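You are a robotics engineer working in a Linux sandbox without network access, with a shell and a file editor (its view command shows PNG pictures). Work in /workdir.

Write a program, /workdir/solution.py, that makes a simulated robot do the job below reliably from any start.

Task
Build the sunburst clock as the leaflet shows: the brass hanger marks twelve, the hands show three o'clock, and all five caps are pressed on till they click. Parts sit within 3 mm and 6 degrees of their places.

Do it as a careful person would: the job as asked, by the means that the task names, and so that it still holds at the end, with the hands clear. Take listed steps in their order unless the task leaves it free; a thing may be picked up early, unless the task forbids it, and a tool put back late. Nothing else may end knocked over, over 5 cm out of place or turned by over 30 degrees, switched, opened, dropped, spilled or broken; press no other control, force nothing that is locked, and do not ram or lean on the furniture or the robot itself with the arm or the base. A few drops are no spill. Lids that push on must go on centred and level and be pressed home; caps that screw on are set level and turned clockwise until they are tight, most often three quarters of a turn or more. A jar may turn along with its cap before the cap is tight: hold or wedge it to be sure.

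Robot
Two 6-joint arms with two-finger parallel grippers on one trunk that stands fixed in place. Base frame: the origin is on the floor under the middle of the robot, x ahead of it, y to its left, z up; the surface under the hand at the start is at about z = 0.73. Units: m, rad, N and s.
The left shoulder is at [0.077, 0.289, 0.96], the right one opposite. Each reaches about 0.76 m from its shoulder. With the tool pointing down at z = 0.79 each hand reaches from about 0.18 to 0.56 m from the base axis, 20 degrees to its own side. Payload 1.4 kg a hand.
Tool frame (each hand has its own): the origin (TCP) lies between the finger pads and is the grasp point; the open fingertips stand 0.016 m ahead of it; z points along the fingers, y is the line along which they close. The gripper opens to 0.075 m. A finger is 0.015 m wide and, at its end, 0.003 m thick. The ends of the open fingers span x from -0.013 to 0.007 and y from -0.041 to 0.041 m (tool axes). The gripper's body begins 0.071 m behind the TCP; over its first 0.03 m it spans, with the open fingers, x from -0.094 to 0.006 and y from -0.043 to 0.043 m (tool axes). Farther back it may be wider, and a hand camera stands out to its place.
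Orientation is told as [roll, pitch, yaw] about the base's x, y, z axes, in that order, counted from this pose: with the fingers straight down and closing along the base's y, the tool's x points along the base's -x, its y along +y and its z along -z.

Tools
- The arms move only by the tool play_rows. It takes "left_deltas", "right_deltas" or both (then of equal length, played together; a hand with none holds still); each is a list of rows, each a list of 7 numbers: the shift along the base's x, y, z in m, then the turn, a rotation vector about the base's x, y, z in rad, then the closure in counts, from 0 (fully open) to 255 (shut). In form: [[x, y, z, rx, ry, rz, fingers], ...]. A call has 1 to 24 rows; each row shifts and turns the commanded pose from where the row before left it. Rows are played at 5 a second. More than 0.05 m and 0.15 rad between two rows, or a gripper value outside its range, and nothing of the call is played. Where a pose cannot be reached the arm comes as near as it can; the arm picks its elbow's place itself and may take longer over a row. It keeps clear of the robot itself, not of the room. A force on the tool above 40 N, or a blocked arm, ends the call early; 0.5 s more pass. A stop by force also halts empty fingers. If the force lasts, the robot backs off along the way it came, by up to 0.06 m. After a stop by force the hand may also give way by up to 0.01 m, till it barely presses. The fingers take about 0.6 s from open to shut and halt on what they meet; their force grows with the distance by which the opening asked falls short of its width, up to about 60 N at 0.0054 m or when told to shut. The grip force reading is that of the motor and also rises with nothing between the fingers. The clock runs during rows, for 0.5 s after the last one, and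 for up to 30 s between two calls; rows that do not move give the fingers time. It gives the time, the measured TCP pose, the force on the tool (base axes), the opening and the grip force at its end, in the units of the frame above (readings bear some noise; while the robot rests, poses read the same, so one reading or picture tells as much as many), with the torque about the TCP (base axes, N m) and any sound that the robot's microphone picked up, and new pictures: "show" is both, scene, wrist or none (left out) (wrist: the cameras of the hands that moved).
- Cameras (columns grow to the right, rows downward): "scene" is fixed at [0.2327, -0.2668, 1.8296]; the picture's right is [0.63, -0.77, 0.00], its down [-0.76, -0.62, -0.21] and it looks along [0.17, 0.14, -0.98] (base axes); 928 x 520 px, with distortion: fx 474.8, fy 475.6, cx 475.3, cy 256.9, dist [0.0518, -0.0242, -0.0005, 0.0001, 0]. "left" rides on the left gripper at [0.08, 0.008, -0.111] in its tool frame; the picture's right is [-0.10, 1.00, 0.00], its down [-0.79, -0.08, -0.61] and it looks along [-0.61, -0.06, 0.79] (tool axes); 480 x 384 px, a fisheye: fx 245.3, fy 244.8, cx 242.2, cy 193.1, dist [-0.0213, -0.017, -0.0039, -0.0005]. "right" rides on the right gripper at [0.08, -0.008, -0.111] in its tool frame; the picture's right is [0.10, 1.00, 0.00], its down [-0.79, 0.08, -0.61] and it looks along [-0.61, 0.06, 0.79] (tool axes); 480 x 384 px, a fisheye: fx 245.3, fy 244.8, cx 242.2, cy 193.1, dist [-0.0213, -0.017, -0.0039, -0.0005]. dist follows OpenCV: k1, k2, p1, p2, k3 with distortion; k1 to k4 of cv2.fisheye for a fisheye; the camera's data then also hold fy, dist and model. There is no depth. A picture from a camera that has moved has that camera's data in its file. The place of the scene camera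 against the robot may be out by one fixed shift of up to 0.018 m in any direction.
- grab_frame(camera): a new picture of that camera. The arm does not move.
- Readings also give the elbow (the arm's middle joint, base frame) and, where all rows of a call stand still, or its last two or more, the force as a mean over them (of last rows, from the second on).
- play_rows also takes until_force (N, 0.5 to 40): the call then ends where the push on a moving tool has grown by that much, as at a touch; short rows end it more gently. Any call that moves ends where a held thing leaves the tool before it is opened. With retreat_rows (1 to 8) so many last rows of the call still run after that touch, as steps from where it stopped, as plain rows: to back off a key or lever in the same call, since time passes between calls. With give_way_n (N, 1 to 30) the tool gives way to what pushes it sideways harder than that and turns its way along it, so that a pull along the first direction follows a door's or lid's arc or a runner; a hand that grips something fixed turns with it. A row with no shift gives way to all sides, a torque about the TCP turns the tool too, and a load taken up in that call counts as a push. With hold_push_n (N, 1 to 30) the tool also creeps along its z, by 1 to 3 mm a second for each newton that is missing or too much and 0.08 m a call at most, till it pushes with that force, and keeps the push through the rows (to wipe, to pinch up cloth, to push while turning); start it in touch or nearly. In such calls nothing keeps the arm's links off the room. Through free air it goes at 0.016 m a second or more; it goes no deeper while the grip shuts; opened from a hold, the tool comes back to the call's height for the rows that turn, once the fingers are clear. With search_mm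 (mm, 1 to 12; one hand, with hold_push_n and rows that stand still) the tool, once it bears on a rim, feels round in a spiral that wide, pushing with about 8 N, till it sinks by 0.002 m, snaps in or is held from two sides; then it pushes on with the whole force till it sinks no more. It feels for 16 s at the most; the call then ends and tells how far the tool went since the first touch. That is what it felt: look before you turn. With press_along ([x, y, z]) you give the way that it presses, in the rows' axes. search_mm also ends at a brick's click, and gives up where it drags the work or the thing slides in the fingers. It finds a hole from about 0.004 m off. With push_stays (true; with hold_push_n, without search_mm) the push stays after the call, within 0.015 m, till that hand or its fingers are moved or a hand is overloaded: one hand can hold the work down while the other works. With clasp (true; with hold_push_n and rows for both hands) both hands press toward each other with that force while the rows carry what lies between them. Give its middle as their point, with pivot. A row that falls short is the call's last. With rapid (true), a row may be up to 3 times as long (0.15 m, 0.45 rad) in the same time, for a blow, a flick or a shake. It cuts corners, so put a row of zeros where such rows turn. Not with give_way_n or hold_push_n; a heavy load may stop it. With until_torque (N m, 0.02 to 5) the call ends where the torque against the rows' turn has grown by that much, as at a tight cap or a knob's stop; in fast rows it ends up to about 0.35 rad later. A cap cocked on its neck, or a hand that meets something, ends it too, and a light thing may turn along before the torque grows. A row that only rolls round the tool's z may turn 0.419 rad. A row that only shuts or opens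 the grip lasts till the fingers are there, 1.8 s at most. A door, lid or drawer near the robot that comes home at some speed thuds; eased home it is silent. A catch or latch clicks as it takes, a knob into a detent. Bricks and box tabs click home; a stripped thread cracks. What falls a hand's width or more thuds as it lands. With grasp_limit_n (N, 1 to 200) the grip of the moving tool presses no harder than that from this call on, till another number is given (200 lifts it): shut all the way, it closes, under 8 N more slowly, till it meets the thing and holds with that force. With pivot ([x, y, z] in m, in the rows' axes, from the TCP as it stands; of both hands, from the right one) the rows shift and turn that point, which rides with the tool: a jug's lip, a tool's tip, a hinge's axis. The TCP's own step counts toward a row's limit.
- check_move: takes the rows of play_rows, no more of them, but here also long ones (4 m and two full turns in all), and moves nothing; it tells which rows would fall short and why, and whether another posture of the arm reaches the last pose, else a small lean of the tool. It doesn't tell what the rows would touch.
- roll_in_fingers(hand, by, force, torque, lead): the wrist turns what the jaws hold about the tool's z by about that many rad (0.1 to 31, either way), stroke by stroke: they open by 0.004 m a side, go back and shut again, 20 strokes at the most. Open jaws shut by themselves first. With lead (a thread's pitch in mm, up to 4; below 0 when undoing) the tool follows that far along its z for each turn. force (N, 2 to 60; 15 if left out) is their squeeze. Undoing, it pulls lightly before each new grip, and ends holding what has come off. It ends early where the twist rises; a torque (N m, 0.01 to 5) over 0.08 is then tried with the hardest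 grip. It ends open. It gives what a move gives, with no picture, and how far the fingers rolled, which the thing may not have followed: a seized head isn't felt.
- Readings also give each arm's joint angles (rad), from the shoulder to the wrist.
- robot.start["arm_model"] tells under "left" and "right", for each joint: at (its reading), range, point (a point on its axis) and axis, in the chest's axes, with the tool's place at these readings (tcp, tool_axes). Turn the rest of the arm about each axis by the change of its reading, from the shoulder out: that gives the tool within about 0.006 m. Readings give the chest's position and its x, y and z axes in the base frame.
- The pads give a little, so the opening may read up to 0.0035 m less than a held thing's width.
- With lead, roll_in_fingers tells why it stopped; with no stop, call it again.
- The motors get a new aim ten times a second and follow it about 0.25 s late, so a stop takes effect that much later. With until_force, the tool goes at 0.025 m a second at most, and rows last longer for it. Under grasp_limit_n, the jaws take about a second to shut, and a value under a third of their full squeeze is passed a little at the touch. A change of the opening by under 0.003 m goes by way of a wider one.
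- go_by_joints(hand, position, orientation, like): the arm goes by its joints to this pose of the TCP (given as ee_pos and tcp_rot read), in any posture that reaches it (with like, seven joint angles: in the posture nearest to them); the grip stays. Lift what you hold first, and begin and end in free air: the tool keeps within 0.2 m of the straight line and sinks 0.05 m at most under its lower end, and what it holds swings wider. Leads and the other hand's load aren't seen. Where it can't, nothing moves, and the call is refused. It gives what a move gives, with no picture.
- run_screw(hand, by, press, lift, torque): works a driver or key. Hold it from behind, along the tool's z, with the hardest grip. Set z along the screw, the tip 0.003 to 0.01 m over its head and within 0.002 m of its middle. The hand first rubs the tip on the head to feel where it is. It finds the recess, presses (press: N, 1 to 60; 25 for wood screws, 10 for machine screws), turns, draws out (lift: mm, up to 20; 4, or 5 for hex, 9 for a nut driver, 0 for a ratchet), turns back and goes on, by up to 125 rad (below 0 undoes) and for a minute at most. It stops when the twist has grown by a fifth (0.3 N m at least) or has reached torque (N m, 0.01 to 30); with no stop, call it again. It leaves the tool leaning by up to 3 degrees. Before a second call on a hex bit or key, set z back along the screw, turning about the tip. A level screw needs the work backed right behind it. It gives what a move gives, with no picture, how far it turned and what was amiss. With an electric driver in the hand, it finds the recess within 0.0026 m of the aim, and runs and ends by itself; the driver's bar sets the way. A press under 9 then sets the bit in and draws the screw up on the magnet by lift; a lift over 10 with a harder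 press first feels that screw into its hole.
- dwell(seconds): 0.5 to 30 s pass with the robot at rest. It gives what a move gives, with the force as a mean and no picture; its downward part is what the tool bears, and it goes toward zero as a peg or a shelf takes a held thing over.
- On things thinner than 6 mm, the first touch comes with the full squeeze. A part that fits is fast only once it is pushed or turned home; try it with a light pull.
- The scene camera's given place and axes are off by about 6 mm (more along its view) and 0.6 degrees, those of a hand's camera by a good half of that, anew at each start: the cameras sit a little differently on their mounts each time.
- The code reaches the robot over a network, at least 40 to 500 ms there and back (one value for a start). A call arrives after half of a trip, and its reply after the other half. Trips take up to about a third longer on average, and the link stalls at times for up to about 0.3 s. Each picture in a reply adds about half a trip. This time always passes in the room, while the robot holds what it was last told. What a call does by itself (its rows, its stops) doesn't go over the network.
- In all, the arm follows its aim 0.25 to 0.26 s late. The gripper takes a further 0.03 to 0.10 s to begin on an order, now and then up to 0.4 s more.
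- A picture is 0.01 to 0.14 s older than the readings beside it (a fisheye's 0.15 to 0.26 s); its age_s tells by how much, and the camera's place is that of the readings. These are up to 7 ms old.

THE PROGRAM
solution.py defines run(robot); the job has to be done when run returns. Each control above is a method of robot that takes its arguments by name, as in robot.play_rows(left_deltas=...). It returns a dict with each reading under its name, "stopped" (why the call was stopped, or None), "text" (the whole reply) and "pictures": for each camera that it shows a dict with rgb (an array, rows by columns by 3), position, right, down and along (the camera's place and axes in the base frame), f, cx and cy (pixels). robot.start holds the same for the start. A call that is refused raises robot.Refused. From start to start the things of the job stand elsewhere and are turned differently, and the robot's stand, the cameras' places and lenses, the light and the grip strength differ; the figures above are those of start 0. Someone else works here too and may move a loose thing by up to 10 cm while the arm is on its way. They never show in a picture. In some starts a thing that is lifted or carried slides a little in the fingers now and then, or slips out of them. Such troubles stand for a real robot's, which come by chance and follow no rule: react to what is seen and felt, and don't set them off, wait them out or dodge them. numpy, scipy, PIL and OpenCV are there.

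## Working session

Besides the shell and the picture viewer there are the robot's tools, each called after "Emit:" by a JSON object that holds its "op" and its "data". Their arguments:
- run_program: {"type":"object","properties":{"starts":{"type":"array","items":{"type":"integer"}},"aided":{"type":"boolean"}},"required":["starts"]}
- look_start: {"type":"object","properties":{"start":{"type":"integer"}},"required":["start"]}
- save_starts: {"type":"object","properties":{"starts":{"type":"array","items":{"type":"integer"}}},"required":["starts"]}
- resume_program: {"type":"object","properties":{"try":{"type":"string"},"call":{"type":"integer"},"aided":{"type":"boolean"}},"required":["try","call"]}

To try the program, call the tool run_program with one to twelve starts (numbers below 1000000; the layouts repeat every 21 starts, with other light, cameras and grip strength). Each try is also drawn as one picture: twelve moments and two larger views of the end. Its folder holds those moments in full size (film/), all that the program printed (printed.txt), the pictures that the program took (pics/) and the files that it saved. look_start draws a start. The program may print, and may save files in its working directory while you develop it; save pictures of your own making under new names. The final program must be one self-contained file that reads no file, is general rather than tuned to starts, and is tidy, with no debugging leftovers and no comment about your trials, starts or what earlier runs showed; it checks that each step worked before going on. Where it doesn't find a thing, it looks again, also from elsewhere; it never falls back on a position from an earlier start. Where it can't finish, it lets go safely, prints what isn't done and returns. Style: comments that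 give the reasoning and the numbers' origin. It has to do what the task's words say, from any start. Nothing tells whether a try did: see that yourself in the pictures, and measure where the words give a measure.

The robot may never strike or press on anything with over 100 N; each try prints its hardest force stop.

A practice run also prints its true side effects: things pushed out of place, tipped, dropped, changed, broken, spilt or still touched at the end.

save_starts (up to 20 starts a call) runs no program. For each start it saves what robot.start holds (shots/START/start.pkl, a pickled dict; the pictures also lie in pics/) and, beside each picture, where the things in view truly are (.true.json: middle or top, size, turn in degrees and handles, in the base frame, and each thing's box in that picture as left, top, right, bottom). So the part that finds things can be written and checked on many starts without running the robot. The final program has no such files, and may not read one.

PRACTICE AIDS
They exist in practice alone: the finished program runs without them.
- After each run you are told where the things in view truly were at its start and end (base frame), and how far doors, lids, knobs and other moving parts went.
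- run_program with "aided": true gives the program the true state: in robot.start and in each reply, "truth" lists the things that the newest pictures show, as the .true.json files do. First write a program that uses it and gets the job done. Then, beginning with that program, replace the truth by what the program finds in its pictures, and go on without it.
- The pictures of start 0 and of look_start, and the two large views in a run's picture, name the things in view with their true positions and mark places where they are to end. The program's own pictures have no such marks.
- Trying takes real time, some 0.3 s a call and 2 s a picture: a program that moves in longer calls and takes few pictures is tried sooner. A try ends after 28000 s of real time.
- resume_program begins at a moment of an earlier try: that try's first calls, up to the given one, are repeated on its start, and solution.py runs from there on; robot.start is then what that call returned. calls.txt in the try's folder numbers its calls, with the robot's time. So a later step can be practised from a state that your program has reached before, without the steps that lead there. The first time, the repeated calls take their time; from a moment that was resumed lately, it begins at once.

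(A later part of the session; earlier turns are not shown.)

```bash
cd /workdir; cat src/80_job.py
```

```text
# ---------------------------------------------------------------- the job

# Places to look from, about each shoulder: azimuth towards the other arm, radius, height over the table, lean, roll, tilt.
SURVEY = {"right": [(22, 0.36, 0.19, 12, 0, 0), (25, 0.40, 0.17, 12, 60, 0), (42, 0.44, 0.17, 15, 80, 0), (40, 0.27, 0.17, 0, 25, 0),
                    (5, 0.24, 0.17, -5, 0, 0), (-30, 0.24, 0.17, -5, 0, 0), (-62, 0.26, 0.17, 0, -25, 0), (-62, 0.45, 0.17, 15, -70, 0),
                    (-42, 0.49, 0.16, 22, -60, 0), (-20, 0.50, 0.15, 25, -50, 0), (-12, 0.50, 0.15, 25, 50, 0),
                    (8, 0.50, 0.15, 25, 60, 0), (25, 0.44, 0.13, 10, -50, 15)],
          "left": [(40, 0.38, 0.19, 15, 0, 0), (50, 0.42, 0.17, 15, 45, 0), (52, 0.46, 0.15, 20, -30, -12), (30, 0.50, 0.15, 25, -50, 0),
                   (18, 0.50, 0.15, 25, 55, 0), (-5, 0.47, 0.17, 20, 55, 0), (-5, 0.27, 0.17, 0, 0, 0), (30, 0.24, 0.17, -5, 0, 0)]}
PARKED = (-35, 0.28, 0.2, 0, 0, 0)

# A part's place on the clock; `pin` is how far its pin or the arbor reaches above its underside there.
Goal = namedtuple("Goal", "name pose pin")


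def leaflet_steps(clock):
    """The kinds in the leaflet's order, each with its places."""
    def on_pins(hours, seat, top):
        return [Goal(f"at {hour or 12}", clock @ hour_frame(hour) @ shift(PIN_CIRCLE, 0, seat), top - seat) for hour in hours]

    def on_arbor(hour, seat):
        return [Goal("on the arbor", clock @ hour_frame(hour) @ shift(z=seat * MM), ARBOR_TOP - seat * MM)]

    return [(PADAUK, on_pins((0, 3, 6, 9), FLOOR, TALL_PIN)), (MAPLE, on_pins((1, 4, 7, 10), FLOOR, SHORT_PIN)),
            (WALNUT, on_pins((2, 5, 8, 11), FLOOR, SHORT_PIN)), (CAP, on_pins((0, 3, 6, 9), FLOOR + WEDGE_THICK, TALL_PIN)),
            (ROSETTE, on_arbor(0, 34)), (HOUR_HAND, on_arbor(3, 44)), (MINUTE_HAND, on_arbor(0, 53)), (CAP, on_arbor(0, 62))]


def about_shoulder(arm, azimuth, radius, height, lean, roll, tilt):
    inward = DEG if arm.side == "right" else -DEG
    return shift(*arm.chain.root[:2]) @ rz(azimuth * inward) @ shift(radius, 0, TABLE + height) \
        @ ry(-lean * DEG) @ rx(tilt * inward) @ rz(roll * inward) @ DOWN


class Load:
    """A part in the fingers: its pose in the tool's frame as it was gripped, and as it was last seen."""

    def __init__(self, part, in_hand, width, fine):
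        self.part, self.kind, self.width, self.fine = part, part.kind, width, fine
        self.gripped = self.in_hand = in_hand

    def tool_for(self, pose):
        return pose @ inverse(self.in_hand)


Plan = namedtuple("Plan", "cost part arm grasp width opening fine direct")


class Builder:
    """Surveys the table and then fits part after part. The right arm fits, since the base stands before it;
    a part that it can't take in a grasp that suits the clock is first laid out afresh by either arm."""

    def __init__(self, robot):
        self.arms = [Arm(robot, "right"), Arm(robot, "left")]
        self.fitter, self.active = self.arms[0], None
        self.world = self.load = None
        self.tables = {kind: grasp_table(kind) for upright in KINDS for kind in upright.postures}
        self.last_place = np.zeros(3)

    # ------------------------------------------------------------ looking

    def survey(self):
        """Calibrates each arm on the board and the base, and maps the table from the same pictures."""
        board, views = None, []
        for arm in self.arms:
            arm.regain_command()
        for arm, other in (self.arms, self.arms[::-1]):
            other.follow(np.linspace(other.q, other.joints(about_shoulder(other, *PARKED)), 30), speed=0.2)
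            own = []
            for place in SURVEY[arm.side]:
                arm.follow(np.linspace(arm.q, arm.chain.joints(about_shoulder(arm, *place)), 30), speed=0.2)
                own.append(arm.photograph())
            calibration = arm.calibration
            calibration.learn_mount(own)
            board = rough_calibration(calibration, own, board)
            self.world = self.world or World(board)
            for _ in range(2):
                calibration.covariance = calibration.basis @ calibration.basis.T
                fits = [calibration.learn(view, self.world.landmarks, board, [(self.world.landmarks, board)]) for view in own]
            trace("calibrated", arm.side, calibration.errors[3:9] / DEG, np.array([fit.support if fit else 0 for fit in fits]))  #DBG
            arm.white = self.world.white(own)
            for view in own:
                view.white = arm.white
            views += own
            self.active = arm
        self.world.learn_surroundings(views)
        self.world.search(views, 0.35)

    def look(self, arm):
        """Takes a picture, places the arm by the board and the base in it, and measures how the load sits in the fingers."""
        view, world, load = arm.photograph(), self.world, self.load
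        held = [(load.kind.shape, arm.pose @ load.in_hand)] if load else []
        fit = arm.calibration.learn(view, world.landmarks, world.board, world.blockers(arm.pose[:3, 3]) + held)
        before = arm.pose  #DBG
        arm.correction = view.pose @ inverse(arm.calibration.tool(view.q) @ arm.calibration.mount)
        trace("    look", fit and round(fit.support, 2), fit and fit.count, difference(arm.correction @ before, before) * SC)  #DBG
        known = len(world.parts)
        world.forget_moved(view, held)
        if load:
            self.measure_load(arm, view)
        elif len(world.parts) < known:
            world.search([view], 0.55)
        return view

    def measure_load(self, arm, view):
        load, tool = self.load, arm.pose
        axes = np.kron(np.eye(2), tool[:3, :3])

        def fit_from(in_hand, scale):
            # The pads fix a part across their faces far better than along them.
            prior = axes @ spread(np.array([1.5, 0.7, 1]) * MM * scale, np.array([1.2, 2.5, 1.5]) * DEG * scale) @ axes.T
            return fit_edges(view, load.kind.shape, tool @ in_hand, prior)

        fits = [fit_from(load.gripped, 1)]
        if fits[0].support < 0.6:
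            # The part has slid, swung between the pads, or turned until its sides lie on them.
            upward = inverse(load.gripped)[:3, :3].T[:, 2]
            turns = [(0, 0, 0)] + [(0, a, 0) for a in (-20, -10, 10, 20)] + [upward * a for a in (-36, -24, -12, 12, 24, 36)]
            starts = [load.in_hand]
            starts += [TIP @ nudge(np.eye(4), np.r_[0, 0, 0, turn] * DEG) @ inverse(TIP) @ load.gripped for turn in turns]
            fits += [fit_from(start, 2) for start in starts]
        fit = max(fits, key=lambda fit: fit.support + 0.06 * (fit is fits[0]))
        trace("    load", fits[0].support, fit.support, fit.count, difference(inverse(tool) @ fit.pose, load.gripped) * SC)  #DBG
        snap(view, "load", [(load.kind.shape, fit.pose, ()), (self.world.landmarks, self.world.board, self.world.blockers(tool[:3, 3]) + [(load.kind.shape, fit.pose)])], fit.pose[:3, 3])  #DBG
        if fit.support > 0.35:
            load.in_hand = inverse(tool) @ fit.pose
            if fit is not fits[0]:
                load.gripped = load.in_hand

    def find(self, kind):
        """Looks for a missing part, first from where its last place is best seen."""
        places = [(arm, about_shoulder(arm, *place)) for arm in self.arms for place in SURVEY[arm.side]]

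        def remoteness(item):
            camera = item[1] @ item[0].calibration.mount
            return norm(hit_level(camera[:3, 3], camera[:3, 2] - 0.4 * camera[:3, 1], BOARD_TOP) - self.last_place)

        places.sort(key=remoteness)
        views = []
        for arm, place in places[:3] + sorted(places[3:], key=lambda item: item[0] is not places[2][0]):
            self.travel(arm, place)
            views.append(self.look(arm))
            self.world.search(views[-1:], 0.55)
            if self.loose(kind):
                return
        self.world.search(views, 0.35)
        if not self.loose(kind):
            raise Trouble(f"no loose {kind.name} is to be seen")

    def loose(self, kind):
        return [part for part in self.world.parts if part.kind.upright is kind and not part.fitted]

    # ------------------------------------------------------------ going from place to place

    def travel(self, arm, target):
        """Up, across and down, no higher than needed: a part that slips then has no long way to fall."""
        if self.active is not arm:
            self.park(self.active)
            self.active = arm
        arm.regain_command()
        arm.forget_place()
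        obstacles, start = Obstacles(self.world.heights()), arm.pose
        carried = apply(self.load.in_hand, self.load.kind.tops[::4] * (1, 1, 0)) if self.load else TIP[None, :3, 3]
        for z in TABLE + np.arange(0.03, 0.25, 0.008):
            ends = np.array([arm.raised(start, z), arm.raised(target, z)])
            poses = arm.calibration.tool(np.linspace(*arm.joints(ends), 60))
            swing = arm.joints(shift(z=np.linspace(*ends[:, 2, 3], 60) - poses[:, 2, 3]) @ poses)
            swing[:, 2] = np.maximum(swing[:, 2], 0.1)
            poses = arm.calibration.tool(swing)
            points = apply(poses, carried)
            # In motion the arm may hang 1 cm below its path.
            if min(obstacles.room(poses, arm.width, obstacles.far).min(), (points[..., 2] - obstacles.far[cells(points)]).min()) > 0.011:
                break
        paths = [arm.line(start, ends[0]), swing, arm.line(ends[1], target)]
        arm.follow(*[path for path in paths if abs(path[-1] - path[0]).max() > 0.003], speed=0.13 if self.load else 0.18)

    def park(self, arm):
        self.travel(arm, about_shoulder(arm, *PARKED))

    def rise(self, arm, by):
        arm.move(arm.raised(arm.pose, arm.pose[2, 3] + by))

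    # ------------------------------------------------------------ choosing

    def fit_costs(self, kind, goals, in_hand, width, obstacles):
        """For each way of holding a part, the costs of its goals, and of each pose that looks the same there."""
        return np.stack([place_costs(self.fitter, shift(z=7 * MM * (kind in WEDGES)) @ turned(kind, goal.pose), in_hand, width,
                                     obstacles, goal.pin + 6 * MM) for goal in goals], 1)

    def grasp_values(self, kind, goals):
        """What remains to be paid after each grasp of a kind, if the part goes on at once."""
        table = self.tables[kind]
        values = np.where(table.fine, 0.0, np.inf)
        if kind is kind.upright and goals:
            obstacles = Obstacles(self.world.heights([part for part in self.world.parts if not part.fitted]))
            values[table.fine] = self.fit_costs(kind, goals, inverse(table.pose[table.fine]), table.width[table.fine], obstacles).min((1, 2))
        return values

    def plan(self, part, goals, without=(), pose=None):
        """The cheapest way to take a part: straight to a goal, or to lay it out afresh, which costs 4 more."""
        table, obstacles = self.tables[part.kind], Obstacles(self.world.heights([part, *without]))
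        values, plans = self.grasp_values(part.kind, goals), []
        upright, pose = part.kind is part.kind.upright, part.pose if pose is None else pose
        for arm in self.arms:
            if norm(part.middle[:2] - arm.chain.root[:2]) > 0.8:
                continue
            costs, openings = pick_costs(arm, turned(part.kind, pose), table, obstacles)
            grasps = turned(part.kind, np.eye(4)) @ table.pose[:, None]
            for other, grasp in part.tried:
                step = difference(grasps, grasp)
                costs += 1.5 * (other is arm) * np.exp(-norm(step[..., 3:]) / 0.25)
            onward = values + (0 if upright else 4) if goals and (arm is self.fitter or not upright) else np.inf + values
            aside = (4 if upright else 8) + 3 * part.moves
            costs += np.minimum(onward, aside)[:, None] + 0.3 * (arm is not self.active)
            n, k = np.unravel_index(costs.argmin(), costs.shape)
            plans.append(Plan(costs[n, k], part, arm, grasps[n, k], table.width[n], openings[n, k], table.fine[n],
                              upright and onward[n] < aside))
        return min(plans, key=lambda plan: plan.cost, default=Plan(np.inf, part, *[None] * 6))

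    def advance(self, kind, goals):
        """One move towards fitting a part of a kind; a goal that is reached leaves the list."""
        if not self.loose(kind):
            self.find(kind)
        plans = [self.plan(part, goals) for part in self.loose(kind)]
        plan = min(plans, key=lambda plan: plan.cost + 6 * max(0, 0.5 - plan.part.quality))
        if np.isinf(plan.cost):
            return self.set_free(max(self.loose(kind), key=lambda part: part.quality - 0.3 * part.moves), goals)
        if self.pick(plan):
            if not (plan.direct and self.fit(goals)):
                self.lay_out(plan.arm, goals)

    def set_free(self, part, goals):
        """A part that no grasp fits is either hemmed in by a neighbour, which is moved, or out of reach and is drawn nearer."""
        for other in self.world.parts:
            if other is not part and not other.fitted and norm(other.middle - part.middle) < 0.11 \
                    and np.isfinite(self.plan(part, goals, [other]).cost):
                plan = self.plan(other, [])
                if np.isfinite(plan.cost):
                    return self.pick(plan) and self.lay_out(plan.arm, [])
        self.drag(part, goals)

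    # ------------------------------------------------------------ handling

    def confirm(self, arm, part):
        """Looks at a part from just above it. True if it lies as it was thought to."""
        view = self.look(arm)
        seen = self.world.relocate(part, view)
        step = difference(seen.pose, part.pose)
        trace("   seen", seen.kind.name, seen.quality, step * SC)  #DBG
        snap(view, "seen", [(seen.kind.shape, seen.pose, ())], part.middle)  #DBG
        self.last_place = part.middle
        if seen.quality < 0.42 or part not in self.world.parts:
            self.world.parts = [other for other in self.world.parts if other is not part]
            self.world.search([view], 0.55)
            return False
        same = seen.kind is part.kind and norm(seen.middle - part.middle) < 6 * MM and norm(step[3:]) < 7 * DEG
        part.kind, part.pose, part.quality = seen.kind, seen.pose, seen.quality
        return same

    def pick(self, plan):
        arm, part = plan.arm, plan.part
        trace("PICK", part.kind.name, part.middle * 1e3, arm.side, "cost", plan.cost, "direct" * int(plan.direct), "fine" * int(plan.fine), "lean", 180 - slope(plan.grasp) / DEG, "turn", wrap(np.arctan2(plan.grasp[0, 1], plan.grasp[1, 1]), np.pi) / DEG, "w", plan.width * 1e3, plan.opening * 1e3)  #DBG
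        above = shift(z=part.kind.height + 8 * MM - (plan.grasp @ TIP)[2, 3])
        self.travel(arm, above @ part.pose @ plan.grasp)
        arm.open(plan.opening)
        if not self.confirm(arm, part):
            return False
        part.tried.append((arm, plan.grasp))
        target = part.pose @ plan.grasp
        arm.settle(shift(z=-5 * MM) @ above @ target, 1.5 * MM, 10 * MM, 2)
        arm.move(target, 0.04)
        arm.settle(target, 1.5 * MM, 0.7 * MM if plan.fine and part.kind in WEDGES else 1.2 * MM, 3)
        arm.grip(40 if part.kind is CAP else 20)
        in_hand = inverse(arm.pose) @ part.pose
        in_hand[1, 3] = inverse(plan.grasp)[1, 3]
        trace("   gripped", arm.width * 1e3, arm.miss(target) * 1e3)  #DBG
        if arm.width < 0.5 * plan.width:
            raise Trouble(f"the fingers missed the {part.kind.name}")
        if part.kind in HANDS:
            paint(self.world.fixed, prism(circle(13 * MM, 12), -BLOCK, 0), part.pose)
        self.world.parts.remove(part)
        self.load = Load(part, in_hand, plan.width, plan.fine)
        self.rise(arm, 18 * MM)
        self.look(arm)
        if arm.width < 0.4 * plan.width:
            raise Trouble(f"the {part.kind.name} was left behind")
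        return True

    def release(self, arm, kind, pose):
        """Lets go of the load, which is then taken to lie at a pose."""
        part, width = self.load.part, max(self.load.width, arm.width + 2 * MM)
        arm.move(arm.pose)
        arm.open(width + 8 * MM)
        part.kind, part.pose, part.tried, self.load = kind, pose, [], None
        self.world.parts.append(part)
        self.rise(arm, 28 * MM)
        return part

    def lay_out(self, arm, goals):
        """Puts the load down on a free, level spot from which the next grasp is easy; a cap is turned towards upright."""
        load, world = self.load, self.world
        kind, rest, result = load.kind, np.eye(4), np.eye(4)
        if load.fine and kind is not kind.upright:
            # Tipped by 70 degrees a cap falls the rest of a quarter turn by itself.
            rest = tipped(load.in_hand)
            corners = apply(rest, kind.corners)
            rest = shift(*-corners[:, :2].mean(0), -corners[:, 2].min()) @ rest
            crown = rest[:3, :3] @ kind.crown
            kind, result = CAP if crown[2] > 0.7 else LYING_CAP, rz(np.arctan2(crown[1], crown[0]))
        heights = world.heights()
        uneven = (heights > world.ground) | ~world.in_play | (world.base_distance < 0.13) | (abs(world.board_depth) < CELL)
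        room = cv2.distanceTransform((~uneven).astype(np.uint8), cv2.DIST_L2, 3) * CELL
        spots = np.c_[MAP[::8, ::8].reshape(-1, 2), world.ground[::8, ::8].ravel()][room[::8, ::8].ravel() > 0.02]
        spots = spots[np.all([abs(norm(spots[:, :2] - one.chain.root[:2]) - 0.42) < 0.16 for one in (arm, self.fitter)], 0)]
        frames = shift(*spots.T)[:, None] @ rz(np.arange(0, 360, 30) * DEG)
        lying = frames @ result @ shift(*-kind.middle)
        spare = room[cells(apply(lying, kind.tops[::6]))].min(-1)
        costs = np.where(spare > 5 * MM, 0.02 / (spare + 1e-6), np.inf) + 2 * norm(spots - arm.pose[:3, 3])[:, None] \
            + 0.5 * (spots[:, 2:] < BOARD_TOP)
        poses, obstacles, ok = frames @ rest @ shift(*-load.kind.middle), Obstacles(heights), np.isfinite(costs)
        costs[ok] += place_costs(arm, poses[ok], load.in_hand[None], load.width, obstacles, 20 * MM)[0]
        table, values = self.tables[kind], self.grasp_values(kind, goals)
        onward, ok = np.full(costs.shape, 10.0), np.isfinite(costs)
        useful = np.isfinite(values)
        onward[ok] = (effort(self.fitter, lying[ok][:, None] @ table.pose[useful], 15 * MM) + (table.cost + values)[useful]).min(1, initial=10)
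        costs += onward.min(1, keepdims=True) if kind.is_round else onward
        if not np.isfinite(costs.min(initial=np.inf)):
            raise Trouble(f"there is no room to put down the {kind.name}")
        best = np.unravel_index(costs.argmin(), costs.shape)
        trace("LAY", kind.name, spots[best[0]] * 1e3, "cost", costs[best], "onward", onward[best], "spare", spare[best] * 1e3)  #DBG
        self.travel(arm, load.tool_for(shift(z=20 * MM) @ poses[best]))
        self.look(arm)
        arm.move(load.tool_for(poses[best]), 0.04)
        arm.settle(load.tool_for(poses[best]), 5 * MM, 1.5 * MM, 2)
        lying = shift(*-arm.miss(load.tool_for(poses[best]))[:2]) @ lying[best]
        part = self.release(arm, kind, lying)
        part.moves += kind is load.kind
        self.last_place = part.middle

    def touch(self, arms, part, point, way, force):
        """Presses the shut fingertips on a part and draws them along a way, or returns False where no arm can."""
        obstacles, best = Obstacles(self.world.heights([part])), (np.inf,)
        for arm in arms:
            tools, costs = touch_poses(arm, point)
            for ends in (shift(z=2 * MM) @ tools, shift(*way[:2], 2 * MM) @ tools):
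                costs = costs + effort(arm, ends, 10 * MM) + np.where(obstacles.room(ends, 0.0) > 0, 0, np.inf)
            best = min(best, (costs.min(), arm, tools[costs.argmin()]), key=lambda option: option[0])
        return best

    def drag(self, part, goals):
        """Draws a part by its top to where it can be gripped. The pads hold better on it than it does on the table."""
        heights = cv2.dilate(self.world.heights([part]), disc(2 * MM))
        underside = apply(part.pose, part.kind.tops[::3] * (1, 1, 0))
        nearest = min(self.arms, key=lambda arm: norm(arm.chain.root[:2] - part.middle[:2]))
        inward = unit(nearest.chain.root[:2] - part.middle[:2])
        options = []
        for direction in at_height(circle(1, 16), 0):
            steps = np.arange(1, 14) * 5 * MM
            points = underside + steps[:, None, None] * direction
            # It may slide on over a step that it already rests on, but not up a new one.
            free = np.cumprod((heights[cells(points)] < np.maximum(points[..., 2], heights[cells(underside)].max()) + MM).all(1)) > 0
            if free[1] and direction[:2] @ inward > -0.1:
                way = steps[free][-1] * direction
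                options.append((min(self.plan(part, goals, pose=shift(*way) @ part.pose).cost, 20) - 30 * way[:2] @ inward, way))
        for _, way in sorted(options, key=lambda option: option[0]):
            for nearer in (3 * MM, 10 * MM, 17 * MM):
                point = apply(part.pose, np.r_[part.kind.middle + nearer * inward @ part.pose[:2, :2], part.kind.height])
                cost, *how = self.touch(self.arms, part, point, way, 0)
                if np.isfinite(cost):
                    trace("DRAG", part.kind.name, part.middle * 1e3, way * 1e3, nearer, cost)  #DBG
                    return self.press(*how, part, 7, way)
        part.moves += 1
        raise Trouble(f"the {part.kind.name} is out of reach")

    def press(self, arm, tool, part, force, way=None):
        on_part = inverse(part.pose) @ tool
        self.travel(arm, shift(z=12 * MM) @ tool)
        arm.grip(20)
        if not part.fitted and not self.confirm(arm, part):
            return
        tool = part.pose @ on_part
        arm.settle(shift(z=5 * MM) @ tool, 1.5 * MM, 3 * MM, 2)
        arm.move(tool, 0.03)
        arm.move(arm.pose, force=(0, 0, -force))
        if way is not None:
            # Wood slides on the table at about two thirds of the load.
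            pull, start = force * (0.6 * unit(way) - (0, 0, 1)), arm.pose
            arm.move(start, force=pull * (0.5, 0.5, 1))
            arm.move(shift(*way) @ start, 0.03, pull)
            trace("   dragged", (arm.pose - start)[:3, 3] * 1e3)  #DBG
            part.pose = shift(*(arm.pose - start)[:2, 3]) @ part.pose
        arm.move(arm.pose)
        self.rise(arm, 25 * MM)
        if way is not None:
            self.confirm(arm, part)

    # ------------------------------------------------------------ fitting

    def bring(self, pose, across, up, tries=4):
        return self.fitter.settle(self.load.tool_for(pose), across, up, tries)

    def height_over(self, pose):
        return (inverse(pose) @ self.fitter.pose @ self.load.in_hand)[2, 3]

    def fit(self, goals):
        """Sets the load on its pin and lets go. False if it is held in a way that suits no goal."""
        arm, load, world = self.fitter, self.load, self.world
        costs = self.fit_costs(load.kind, goals, load.in_hand[None], load.width, Obstacles(world.heights()))[0]
        costs += 0.15 * norm(difference(np.array([load.tool_for(turned(load.kind, goal.pose)) for goal in goals]), arm.pose)[..., 3:])
        if np.isinf(costs.min()):
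            return False
        g, k = np.unravel_index(costs.argmin(), costs.shape)
        goal, seat = goals[g], turned(load.kind, goals[g].pose)[k]
        trace("FIT", load.kind.name, goal.name, costs.min())  #DBG
        self.last_place = seat[:3, 3]
        sides = [np.sign(apply(inverse(seat), part.middle)[1]) for part in world.parts
                 if part.fitted and load.kind in WEDGES and norm(part.pose[:3, 3] - seat[:3, 3]) < 0.05]
        # Beside or between its neighbours a wedge comes down further out, where there is room, and slides in above its pin.
        entry = seat @ shift(8 * MM, -1.5 * MM * sum(sides), WEDGE_THICK) if sides else seat @ shift(z=goal.pin)
        self.travel(arm, load.tool_for(shift(z=6 * MM) @ entry))
        for attempt, aside in enumerate(np.vstack([np.zeros((2, 2)), circle(1.2 * MM, 5), circle(2.2 * MM, 7)])):
            if attempt % 2 == 0:
                self.look(arm)
            if sides and self.height_over(seat) > WEDGE_THICK - 2 * MM and not self.enter_slot(seat, entry, goal.pin):
                continue
            aim = seat @ shift(*aside)
            self.bring(aim @ shift(z=goal.pin + 2 * MM), 0.7 * MM, 1.3 * MM)
            arm.move(load.tool_for(aim @ shift(z=goal.pin - 4.5 * MM)), 0.02)
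            sunk = goal.pin - self.height_over(seat)
            trace("   try", aside * 1e3, "sunk", sunk * 1e3, arm.miss(load.tool_for(aim)) * 1e3, arm.reply["right_ft_force"])  #DBG
            if sunk > (1.0 if sides else 2) * MM:
                break
            arm.move(load.tool_for(aim @ shift(z=goal.pin + 2.5 * MM)), 0.03)
        else:
            self.rise(arm, 20 * MM)
            load.part.moves -= 1
            return False
        if not sides:
            arm.move(load.tool_for(aim), 0.04)
            trace("   down", self.height_over(seat) * 1e3)  #DBG
        if load.kind is CAP:
            for force in (8, 15, 22, 30):
                arm.heard = ""
                arm.move(arm.pose, force=(0, 0, -force))
                trace("   pressed", force, self.height_over(seat) * 1e3, arm.miss(load.tool_for(aim)) * 1e3, arm.reply["right_ft_force"], "click" in arm.heard)  #DBG
                if "click" in arm.heard:
                    break
        part = self.release(arm, load.kind, seat)
        if self.check_seat(part, goal):
            goals.pop(g)
        return True

    def enter_slot(self, seat, entry, pin):
        """Lowers a wedge to between its neighbours' tops and its pin's top, and slides it over the pin."""
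        arm, load = self.fitter, self.load
        low = entry @ shift(z=pin + 3 * MM - WEDGE_THICK)
        self.bring(entry @ shift(z=2.5 * MM), 1.2 * MM, 2 * MM)
        arm.move(load.tool_for(low), 0.03)
        self.bring(low, 3 * MM, 1.2 * MM, 1)
        trace("   slot", self.height_over(seat) * 1e3, arm.miss(load.tool_for(low)) * 1e3)  #DBG
        if self.height_over(seat) > WEDGE_THICK - 1.5 * MM:
            self.rise(arm, 6 * MM)
            return False
        arm.move(load.tool_for(seat @ shift(z=pin + 2.5 * MM)), 0.02)
        self.look(arm)
        return True

    def check_seat(self, part, goal):
        """Whether a part that was let go lies at its goal rather than on top of its pin or its neighbours."""
        world, seat = self.world, part.pose
        view = self.look(self.fitter)
        prior = spread([1.0 * MM] * 3, [0.7 * DEG] * 2, 1e-4 if part.kind.is_round else 2.5 * DEG)
        fit = fit_edges(view, part.kind.shape, seat, prior, world.blockers(seat[:3, 3], [part]))
        perched = world.locate(part.kind, seat, view, 2.5 * MM, [part])
        step = difference(fit.pose, seat)
        trace("   seat", fit.support, step * SC, "tint", world.tinted(part.kind, fit.pose, view), "perched", perched.quality, difference(perched.pose, seat) * SC)  #DBG
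        snap(view, "seat", [(part.kind.shape, fit.pose, ())], part.middle)  #DBG
        part.fitted = fit.support > 0.4 and fit.support > perched.quality - 0.02 and norm(step[:3]) < 2.5 * MM
        part.pose = fit.pose if part.fitted else perched.pose
        return part.fitted

    # ------------------------------------------------------------ all of it

    def recover(self):
        """After trouble: lets go of what is held, at the ground if it is in the air, and gets clear."""
        arm, load, self.load = self.active, self.load, None
        if load and arm.width > 0.4 * load.width:
            corners = apply(arm.pose @ load.in_hand, load.kind.tops * (1, 1, 0))
            arm.move(shift(z=-(corners[:, 2] - self.world.heights()[cells(corners)]).min().clip(0)) @ arm.pose)
        if load:
            self.last_place = arm.pose[:3, 3]
        arm.open(max(arm.width + 10 * MM, 30 * MM))
        self.rise(arm, 35 * MM)
        arm.regain_command()
        self.world.search([self.look(arm)], 0.55)

    def build(self):
        self.survey()
        self.steps = leaflet_steps(self.world.clock)
        for kind, goals in self.steps:
            for _ in range(8 * len(goals) + 8):
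                if not goals:
                    break
                try:
                    self.advance(kind, goals)
                except Trouble as trouble:
                    print(trouble)
                    trace("TROUBLE", trouble)  #DBG
                    self.recover()
            if goals:
                break
        self.park(self.active)
        for kind, goals in self.steps:
            for goal in goals:
                print("Not done:", kind.name, goal.name)


def run(robot):
    Builder(robot).build()
```

```bash
cd /workdir; cat src/10_geometry.py src/20_kinematics.py src/60_arm.py src/70_grasps.py
```

```text
from collections import namedtuple
from itertools import product

import cv2
import numpy as np
from scipy.optimize import least_squares
from scipy.spatial import ConvexHull
from scipy.spatial.transform import Rotation

MM = 0.001
DEG = np.pi / 180


# ---------------------------------------------------------------- rigid motions (4 x 4, or stacks of them)

def spin(axis, angle):
    angle = np.asarray(angle, float)
    T = np.zeros(angle.shape + (4, 4)) + np.eye(4)
    i, j = (axis + 1) % 3, (axis + 2) % 3
    T[..., i, i] = T[..., j, j] = np.cos(angle)
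    T[..., j, i] = np.sin(angle)
    T[..., i, j] = -np.sin(angle)
    return T


def rx(angle):
    return spin(0, angle)


def ry(angle):
    return spin(1, angle)


def rz(angle):
    return spin(2, angle)


def shift(x=0.0, y=0.0, z=0.0):
    xyz = np.stack(np.broadcast_arrays(x, y, z), -1)
    T = np.zeros(xyz.shape[:-1] + (4, 4)) + np.eye(4)
    T[..., :3, 3] = xyz
    return T


def inverse(T):
    return np.linalg.inv(T)


def apply(T, points):
    return points @ np.swapaxes(T[..., :3, :3], -1, -2) + T[..., None, :3, 3] if np.ndim(points) > 1 \
        else T[..., :3, :3] @ points + T[..., :3, 3]


def nudge(T, step):
    """T shifted by step[:3] and turned about its own origin by step[3:], both in the outer axes."""
    out = T.copy()
    out[:3, :3] = cv2.Rodrigues(np.asarray(step[3:], float))[0] @ T[:3, :3]
    out[:3, 3] += step[:3]
    return out


def difference(A, B):
    """The step for which nudge(B, step) is A."""
    turn = A[..., :3, :3] @ np.swapaxes(B[..., :3, :3], -1, -2)
    turn = Rotation.from_matrix(turn.reshape(-1, 3, 3)).as_rotvec().reshape(turn.shape[:-1])
    return np.concatenate([A[..., :3, 3] - B[..., :3, 3], turn], -1)


def wrap(angle, period=2 * np.pi):
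    return (angle + period / 2) % period - period / 2


def heading(T):
    return np.arctan2(T[..., 1, 0], T[..., 0, 0])


def slope(T):
    """Angle between the z axis of T and the vertical."""
    return np.arccos(np.clip(T[..., 2, 2], -1, 1))


def norm(v):
    return np.linalg.norm(v, axis=-1)


DOWN = ry(np.pi)  # the tool with its fingers straight down, closing along y


# ---------------------------------------------------------------- kinematics

class Chain:
    """Closed-form kinematics of one arm, with its sizes taken from robot.start["arm_model"].

    Joints: azimuth, shoulder, elbow (0 when stretched), wrist pitch, wrist side, roll.
    """

    def __init__(self, start, side):
        model = start["arm_model"][side]
        real = [0, 1, 3, 4, 5, 6]
        point = np.array(model["point"])[real] + start["chest position"]
        axis = np.array(model["axis"])[real]
        tool = shift(*(np.array(model["tcp"]) + start["chest position"]))
        tool[:3, :3] = np.array(model["tool_axes"]).T
        # The side and roll axes cross in the wrist's middle.
        wrist = point[5] + axis[5] * ((point[4] - point[5]) @ axis[5])
        self.root = np.r_[point[0, :2], point[1, 2]]
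        self.offset = norm(point[1] - self.root)
        self.links = norm(np.diff([point[1], point[2], point[3], wrist], axis=0))
        self.tcp = -apply(inverse(tool), wrist)
        at = self.joints(tool)
        spare = np.array(model["range"])[real] - np.array(model["at"])[real, None]
        half = np.diff(spare)[:, 0] / 2
        self.low = np.r_[-2.0, at[1], 0.0, at[3], -half[4:]] + spare[:, 0] * [0, 1, 0, 1, 0, 0]
        self.high = np.r_[2.0, at[1:4] + spare[1:4, 1], half[4:]]

    def pose(self, q):
        q = np.moveaxis(q, -1, 0)
        T = shift(*self.root) @ rz(q[0]) @ shift(self.offset)
        for angle, length in zip(q[1:4], self.links):
            T = T @ ry(angle) @ shift(z=length)
        return T @ rx(q[4]) @ rz(q[5]) @ shift(*self.tcp)

    def joints(self, T):
        """Elbow-up joint angles; out of reach the elbow comes out below 0."""
        wrist = apply(T, -self.tcp) - self.root
        azimuth = np.arctan2(wrist[..., 1], wrist[..., 0])
        R = rz(-azimuth) @ T
        pitch = np.arctan2(R[..., 0, 2], R[..., 2, 2]) % (2 * np.pi)
        a, b, c = self.links
        r = np.hypot(wrist[..., 0], wrist[..., 1]) - self.offset - c * np.sin(pitch)
        z = wrist[..., 2] - c * np.cos(pitch)
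        cosine = (r * r + z * z - a * a - b * b) / (2 * a * b)
        elbow = np.where(cosine > 1, 1 - cosine, np.arccos(np.clip(cosine, -1, 1)))
        shoulder = np.arctan2(r, z) - np.arctan2(b * np.sin(elbow), a + b * np.cos(elbow))
        return np.stack([azimuth, shoulder, elbow, pitch - shoulder - elbow,
                         -np.arcsin(np.clip(R[..., 1, 2], -1, 1)), np.arctan2(R[..., 1, 0], R[..., 1, 1])], -1)

    def margin(self, q):
        """Least distance of a joint from its limits; the elbow is kept a further 0.2 rad off the stretched arm."""
        return np.minimum(q - self.low - [0, 0, 0.2, 0, 0, 0], self.high - q).min(-1)


# ---------------------------------------------------------------- moving an arm

FULL_WIDTH = 75 * MM
TIP = shift(MM, 0, FINGER_TIP)  # the middle of the fingertips in the tool's frame


class Trouble(Exception):
    """A step didn't work; the job goes on from a fresh look."""


class Arm:
    """One arm. Poses are true ones, as far as the calibration knows them; `q` are joint angles as read."""

    # A joint only starts once its command leads it by this much, so every move is commanded that much further.
    STICTION = np.array([0.25, 0.8, 0.5, 0.35, 0.3, 0.4]) * DEG
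    # Half the play between each motor, where the angle is read, and its link.
    BACKLASH = np.array([0.165, 0.03, 0.02, 0.04, 0.06, 0.03]) * DEG
    STIFFNESS = np.array([75, 75, 70, 12, 9, 9])  # N m / rad, from pressing on the board

    def __init__(self, robot, side):
        self.robot, self.side = robot, side
        self.chain = Chain(robot.start, side)
        self.q, self.heard = None, ""
        self.take(robot.start)
        picture = robot.start["pictures"][side]
        camera = shift(*picture["position"])
        camera[:3, :3] = Rotation.from_matrix(np.c_[picture["right"], picture["down"], picture["along"]]).as_matrix()
        self.calibration = Calibration(self.chain, inverse(self.reading) @ camera)
        self.command, self.strain, self.closure, self.white = None, np.zeros(6), 0, 1
        self.forget_place()

    def forget_place(self):
        self.correction = np.eye(4)  # what the last picture adds to the calibration near this place
        self.leads = np.outer((-1, 1), self.STICTION)  # backwards and forwards; they change with the posture

    def take(self, reply):
        roll, pitch, yaw = reply[self.side + "_tcp_rot"]
        self.reading = shift(*reply[self.side + "_ee_pos"]) @ rz(yaw) @ ry(pitch) @ rx(roll) @ DOWN
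        motors = self.chain.joints(self.reading)
        self.q = motors if self.q is None else np.clip(self.q, motors - self.BACKLASH, motors + self.BACKLASH)
        self.width = reply[self.side + "_width"]
        self.reply = reply
        self.heard += reply["text"]

    @property
    def pose(self):
        return self.correction @ self.calibration.tool(self.q)

    def joints(self, T):
        return self.calibration.joints(inverse(self.correction) @ T)

    def play(self, rows, **options):
        """Plays steps of the commanded pose with the present closure."""
        # A row may be 0.05 m and 0.15 rad long at most.
        pieces = (np.maximum(norm(rows[:, :3]) / 0.049, norm(rows[:, 3:]) / 0.149) + 1).astype(int)
        rows = np.repeat(np.c_[rows / pieces[:, None], np.full(len(rows), self.closure)], pieces, 0)
        for first in range(0, len(rows), 24):
            self.take(self.robot.play_rows(**{self.side + "_deltas": rows[first:first + 24].tolist()}, **options))
            if self.reply["stopped"] or "out of reach" in self.reply["text"]:
                self.command, self.strain = None, np.zeros(6)
                raise Trouble(f"the {self.side} arm stopped: {self.reply['stopped'] or 'out of reach'}")
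            for row in rows[first:first + 24] if self.command is not None else ():
                self.command = nudge(self.command, row[:6])

    def regain_command(self):
        """After a stop the commanded pose is unknown; a move by joints to where the tool is sets it anew."""
        if self.command is None:
            here = self.reading
            turn = Rotation.from_matrix((here @ inverse(DOWN))[:3, :3]).as_euler("xyz")
            self.take(self.robot.go_by_joints(hand=self.side, position=here[:3, 3].tolist(), orientation=turn.tolist(),
                                              like=list(self.reply[self.side + "_joint angles"])))
            self.command = here

    def commands_along(self, path, speed):
        """Joint commands that carry the joints along a dense path, easing in and out, with the lead that stiction needs."""
        poses = self.chain.pose(path)
        steps = difference(poses[1:], poses[:-1])
        # A radian counts as 0.2 m, which makes the row's two limits come at about the same speed.
        length = np.r_[0, np.cumsum(np.maximum(norm(steps[:, :3]), 0.2 * norm(steps[:, 3:])) + 1e-9)]
        count = int(np.ceil(5 * length[-1] / speed)) + (2 if length[-1] > 4 * MM else 0)
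        pace = np.minimum(np.minimum(np.arange(count) + 1, count - np.arange(count)), 3)
        places = length[-1] * np.cumsum(pace) / pace.sum()
        now, before = (np.stack([np.interp(at, length, joint) for joint in path.T], -1) for at in (places, places - 0.02))
        return now + self.lead(np.clip((now - before) / (0.04 * DEG), -1, 1))

    def lead(self, way):
        """How far each joint's command has to be ahead of its link to go backwards (-1), stay (0) or go forwards (1)."""
        return self.leads.mean(0) + way * ((self.leads[1] - self.leads[0]) / 2 + self.BACKLASH)

    def send(self, commands):
        poses = np.concatenate([[self.reading if self.command is None else self.command], self.chain.pose(commands)])
        self.play(np.vstack([difference(poses[1:], poses[:-1]), np.zeros(6)]))

    def follow(self, *paths, speed=0.14):
        """Goes along joint paths, one after the other."""
        self.send(np.vstack([self.commands_along(path, speed) for path in paths]))

    def jacobian(self, q):
        """The fingertips' shift and turn per radian, a row for each joint."""
        return difference(self.calibration.tool(q + 1e-6 * np.eye(6)) @ TIP, self.calibration.tool(q) @ TIP) * 1e6

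    def line(self, start, end):
        """The joint path on which the fingertips go straight."""
        step = difference(end @ TIP, start @ TIP)
        return self.joints(np.array([nudge(start @ TIP, part * step) for part in np.linspace(0, 1, 16)]) @ inverse(TIP))

    def move(self, target, speed=0.06, force=(0, 0, 0)):
        """Goes straight to a pose. To push with a force there, each joint is commanded on by its torque over its stiffness."""
        path = self.line(self.pose, target)
        before, self.strain = self.strain, self.jacobian(path[-1])[:, :3] @ force / self.STIFFNESS
        self.follow(path + np.linspace(before, self.strain, len(path)), speed=speed)

    def miss(self, target):
        return difference(target @ TIP, self.pose @ TIP)[:3]

    def step(self, target, in_free_air=True):
        """A move of millimetres. Each joint that moves lands about 0.1 degrees off, so as few are moved as will do,
        with a degree of turn counted like a millimetre. In free air their leads are learnt from where they land."""
        weights = np.repeat([1 / MM, 1 / DEG], 3)
        jacobian, error = self.jacobian(self.q) * weights, difference(target @ TIP, self.pose @ TIP) * weights
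        chosen = np.array(list(product((0, 1), repeat=6)))[1:]
        turns = chosen * (np.linalg.pinv(jacobian.T * chosen[:, None]) @ error)
        turn = turns[np.argmin(norm(turns @ jacobian - error) ** 2 + chosen @ (0.1 * DEG * norm(jacobian)) ** 2)]
        way, aim, motors = np.sign(turn), self.q + turn, self.chain.joints(self.reading)
        first = motors + self.lead(way) - way * (self.BACKLASH + 0.15 * DEG)
        self.strain = np.zeros(6)
        self.send(np.linspace(first, np.where(way, aim + self.lead(way), first), 4))
        if in_free_air:
            stuck = abs(self.chain.joints(self.reading) - motors) < 0.05 * DEG
            short = np.where(stuck, way * np.maximum(abs(turn), 0.15 * DEG), 0.7 * (aim - self.q)).clip(-0.3 * DEG, 0.3 * DEG)
            self.leads += short * abs(way) * (0.7 + 0.3 * np.outer((-1, 1), way))
            self.leads = self.leads.clip(*(np.outer((-1, 1), self.STICTION) + limit * DEG for limit in (-0.8, 0.8)))

    def settle(self, target, across, up, tries=4):
        """Steps on till the fingertips are near enough across and in height."""
        for left in range(tries, -1, -1):
            miss = self.miss(target)
            trace("      miss", miss * 1e3)  #DBG
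            if norm(miss[:2]) < across and abs(miss[2]) < up:
                return True
            if left:
                self.step(target)
        return False

    def raised(self, T, z):
        """The pose T lifted to the height z, and drawn towards the shoulder as far as the arm's reach asks."""
        inward = np.arange(0, 0.15, 0.003)[:, None] * unit(self.chain.root[:2] - T[:2, 3])
        poses = shift(*inward.T, max(z - T[2, 3], 0)) @ T
        return poses[np.argmax(np.minimum(self.chain.margin(self.joints(poses)), 0.015))]

    def open(self, width):
        closure = round(255 * (1 - min(width / FULL_WIDTH, 1)))
        if closure != self.closure:
            self.closure = closure
            self.play(np.zeros((1, 6)))

    def grip(self, force):
        self.closure = 255
        self.play(np.zeros((2, 6)), grasp_limit_n=force)

    def photograph(self):
        view = View(self.robot.grab_frame(camera=self.side)["pictures"][self.side], self.q, self.width)
        view.mask_gripper(self.calibration.mount)
        self.calibration.predict(view)
        view.white = self.white
        return view


# ---------------------------------------------------------------- grasps

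def gripper_points():
    """Points on the gripper's outside: x, y, z, the share of the opening that adds to y, and the room asked for."""
    depths = np.array([16, 12, 8, 4.4, -3, -10, -16, -23, -31, -40, -47, -54]) * MM
    front, inner, outer = (np.interp(-depths, -FINGER[:, 0], FINGER[:, k]) for k in (1, 2, 3))
    room = np.interp(-depths, [-0.005, 0.03], [1.2 * MM, 6 * MM])
    finger = [np.c_[x, side * y, depths, np.full(12, side / 2), room] for side in (1, -1)
              for x, y in ((front, inner), (front, outer), (np.full(12, FINGER_BACK), outer), (front / 2 + 0.003, outer))]
    body = [(x, y, z, 0, 0.008) for x in np.linspace(-0.094, 0.006, 5) for y in (-0.043, 0, 0.043) for z in (-0.071, -0.11)]
    camera = [(0.083 + x, y, -0.116, 0, 0.028) for x, y in circle(0.018, 4)]
    return np.vstack(finger + [body, camera])


GRIPPER = gripper_points()


class Obstacles:
    """A map of heights, widened by 2 mm for the fingertips and by 8 mm for the rest of the gripper."""

    def __init__(self, heights):
        self.near, self.wider, self.far = (cv2.dilate(heights, disc(by * MM)) for by in (2, 4, 8))

    def room(self, tools, width, tips=None):
        """Height to spare under the gripper at each pose of the tool."""
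        local = GRIPPER[:, :3] + np.multiply.outer(width, GRIPPER[:, 3])[..., None] * (0, 1, 0)
        points = apply(tools, local)
        at = cells(points)
        below = np.where(GRIPPER[:, 2] > 0, (self.near if tips is None else tips)[at], self.far[at])
        return (points[..., 2] - below - GRIPPER[:, 4]).min(-1)


def pinch(lean, side=0.0):
    """The tool with the middle of its fingertips at the origin, closing along y and leaning towards x."""
    return rx(side) @ ry(-lean) @ DOWN @ shift(-MM, 0, -FINGER_TIP)


def tipped(in_hand):
    """A held part's orientation once the tool has gone from one end of its lean to the other, about 70 degrees."""
    leans_out = inverse(in_hand)[2, 0] < 0
    return pinch((-26 if leans_out else 45) * DEG) @ in_hand


Grasps = namedtuple("Grasps", "pose width fine cost")


def grasp_table(kind):
    """Ways to hold a part: the tool's pose in its frame, the width held, whether the part can be fitted so, a cost."""
    leans = np.array([-26, -15, -7, 0, 7, 15, 22, 28, 34, 40, 45])
    # Each way: where along the part, the fingertips' height, the turn against the part (degrees), fine, cost.
    if kind in WEDGES:
        # A fine grasp takes only the top 4.3 mm, so the wedge is on its pin before a finger meets a neighbour.
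        ways = [(-7, WEDGE_THICK / MM - 4.3, 0, True, 0)]
        ways += [(x, z, turn, False, abs(x + 14) / 30 + z / 10 + (turn / 35) ** 2) for x in (-4, -14, -26) for z in (3.5, 7)
                 for turn in (0, 15, -15, 30, -30, 42, -42, 52, -52)]
    elif kind in HANDS:
        ways = [(0, 3, turn, True, abs(turn) / 40) for turn in (0, 15, -15, 30, -30)]
    elif kind is LYING_CAP:
        ways = [(0, 2.5, turn, turn == 0, abs(turn) / 20) for turn in (0, 20, -20, 70, -70, 90)]
    else:
        ways = [(0, 2.5, 0, True, 0)]
    pad = np.array([(x, 0, z) for z in np.arange(16, -11, -1.0) for x in (7, np.interp(z, FINGER[::-1, 0] / MM, FINGER[::-1, 1] / MM))]) * MM
    rows = []
    for (x, z, turn, fine, cost), flip, lean in product(ways, [0] if kind.is_round else [0, 180], leans):
        frame = shift(x * MM) @ rz((turn + flip) * DEG)
        touching = apply(pinch(lean * DEG), pad)
        lift = z * MM - touching[:, 2].min()
        touching = touching[touching[:, 2] + lift < kind.height, 0]
        # The pads, which may lean, are set with the middle of what touches at the chosen place.
        along = (touching.min() + touching.max()) / 2 * (kind in WEDGES)
        solid = apply(inverse(frame), kind.tops[kind.tops[:, 2] > z * MM])
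        across = solid[abs(solid[:, 0]) < np.ptp(touching) / 2, 1]
        width = np.ptp(across) + MM
        for side in (0,) if fine and kind in WEDGES else (0, -10, 10):
            pose = frame @ shift(-along, (across.min() + across.max()) / 2, lift + (width / 2 + 0.002) * abs(np.sin(side * DEG))) \
                @ pinch(lean * DEG, side * DEG)
            depth = kind.height - z * MM - width * abs(np.sin(side * DEG))
            if kind is kind.upright:
                suits, price = abs(lean) < 30, (lean / 30) ** 2
            else:
                suits, price = not -25 < lean < 35 and tipped(inverse(pose))[2, :3] @ kind.crown > kind.crown[2] + 0.5, 0
            if width < FULL_WIDTH - 8 * MM and depth > 2 * MM:
                rows.append((pose, width, fine and side == 0 and suits, cost + price + abs(side) / 7))
    return Grasps(*map(np.array, zip(*rows)))


def turned(kind, pose):
    """The poses at which a part looks the same."""
    return pose @ rz(np.arange(0, 360, 15) * DEG if kind.is_round else np.zeros(1))


def effort(arm, tools, rise):
    """A cost for reaching poses of the tool and for rising from them: it grows towards the joints' limits."""
    margin = np.minimum(*(arm.chain.margin(arm.joints(shift(z=z) @ tools)) for z in (0, rise)))
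    return np.where(margin > 0.02, 0.08 / (np.maximum(margin, 0) + 0.03), np.inf)


def pick_costs(arm, poses, grasps, obstacles):
    """For each way of holding a part and each of its equal poses: the cost of picking it so, and the opening to come with."""
    tools = poses @ grasps.pose[:, None]
    cost = effort(arm, tools, 15 * MM) + grasps.cost[:, None]
    ok = np.isfinite(cost)
    tools, width = tools[ok], np.broadcast_to(grasps.width[:, None], ok.shape)[ok]
    extra, opening = np.full(len(tools), np.inf), np.zeros(cost.shape)
    closes = obstacles.room(tools, width) > 0
    # A wide opening and room beside the fingers forgive more.
    for gap, tips, price in ((3.5 * MM, obstacles.near, 1.6), (3.5 * MM, obstacles.wider, 0.8), (7 * MM, obstacles.wider, 0)):
        wide = np.minimum(width + 2 * gap, FULL_WIDTH)
        fits = closes & (obstacles.room(tools, wide, tips) > 0)
        extra[fits] = price
        opening[ok] = np.where(fits, wide, opening[ok])
    cost[ok] += extra
    return cost, opening


def place_costs(arm, poses, in_hand, width, obstacles, rise):
    """The cost of leaving a part at poses (second axis), for each way it is held (first axis)."""
    tools = poses @ inverse(in_hand)[:, None]
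    cost = effort(arm, tools, rise)
    ok = np.isfinite(cost)
    width = np.broadcast_to(np.reshape(width, (-1, 1)), ok.shape)[ok]
    cost[ok] += np.where(np.minimum(obstacles.room(tools[ok], width), obstacles.room(tools[ok], width + 8 * MM)) > 0, 0, np.inf)
    return cost


def touch_poses(arm, point):
    """Poses at which the shut fingertips touch a level surface at a point, with a cost that grows with their lean."""
    lean, roll = np.array(list(product(range(0, 60, 5), range(-90, 91, 30)))).T * DEG
    outward = point[:2] - arm.chain.root[:2]
    tools = rz(np.arctan2(outward[1], outward[0])) @ ry(-lean) @ rz(roll) @ DOWN
    tips = apply(tools, GRIPPER[GRIPPER[:, 2] == GRIPPER[:, 2].max(), :3])
    lowest = np.exp(-(tips[..., 2:] - tips[..., 2:].min(1, keepdims=True)) / (0.3 * MM))
    return shift(*(point - (tips * lowest).sum(1) / lowest.sum(1)).T) @ tools, (lean / 0.7) ** 2
```

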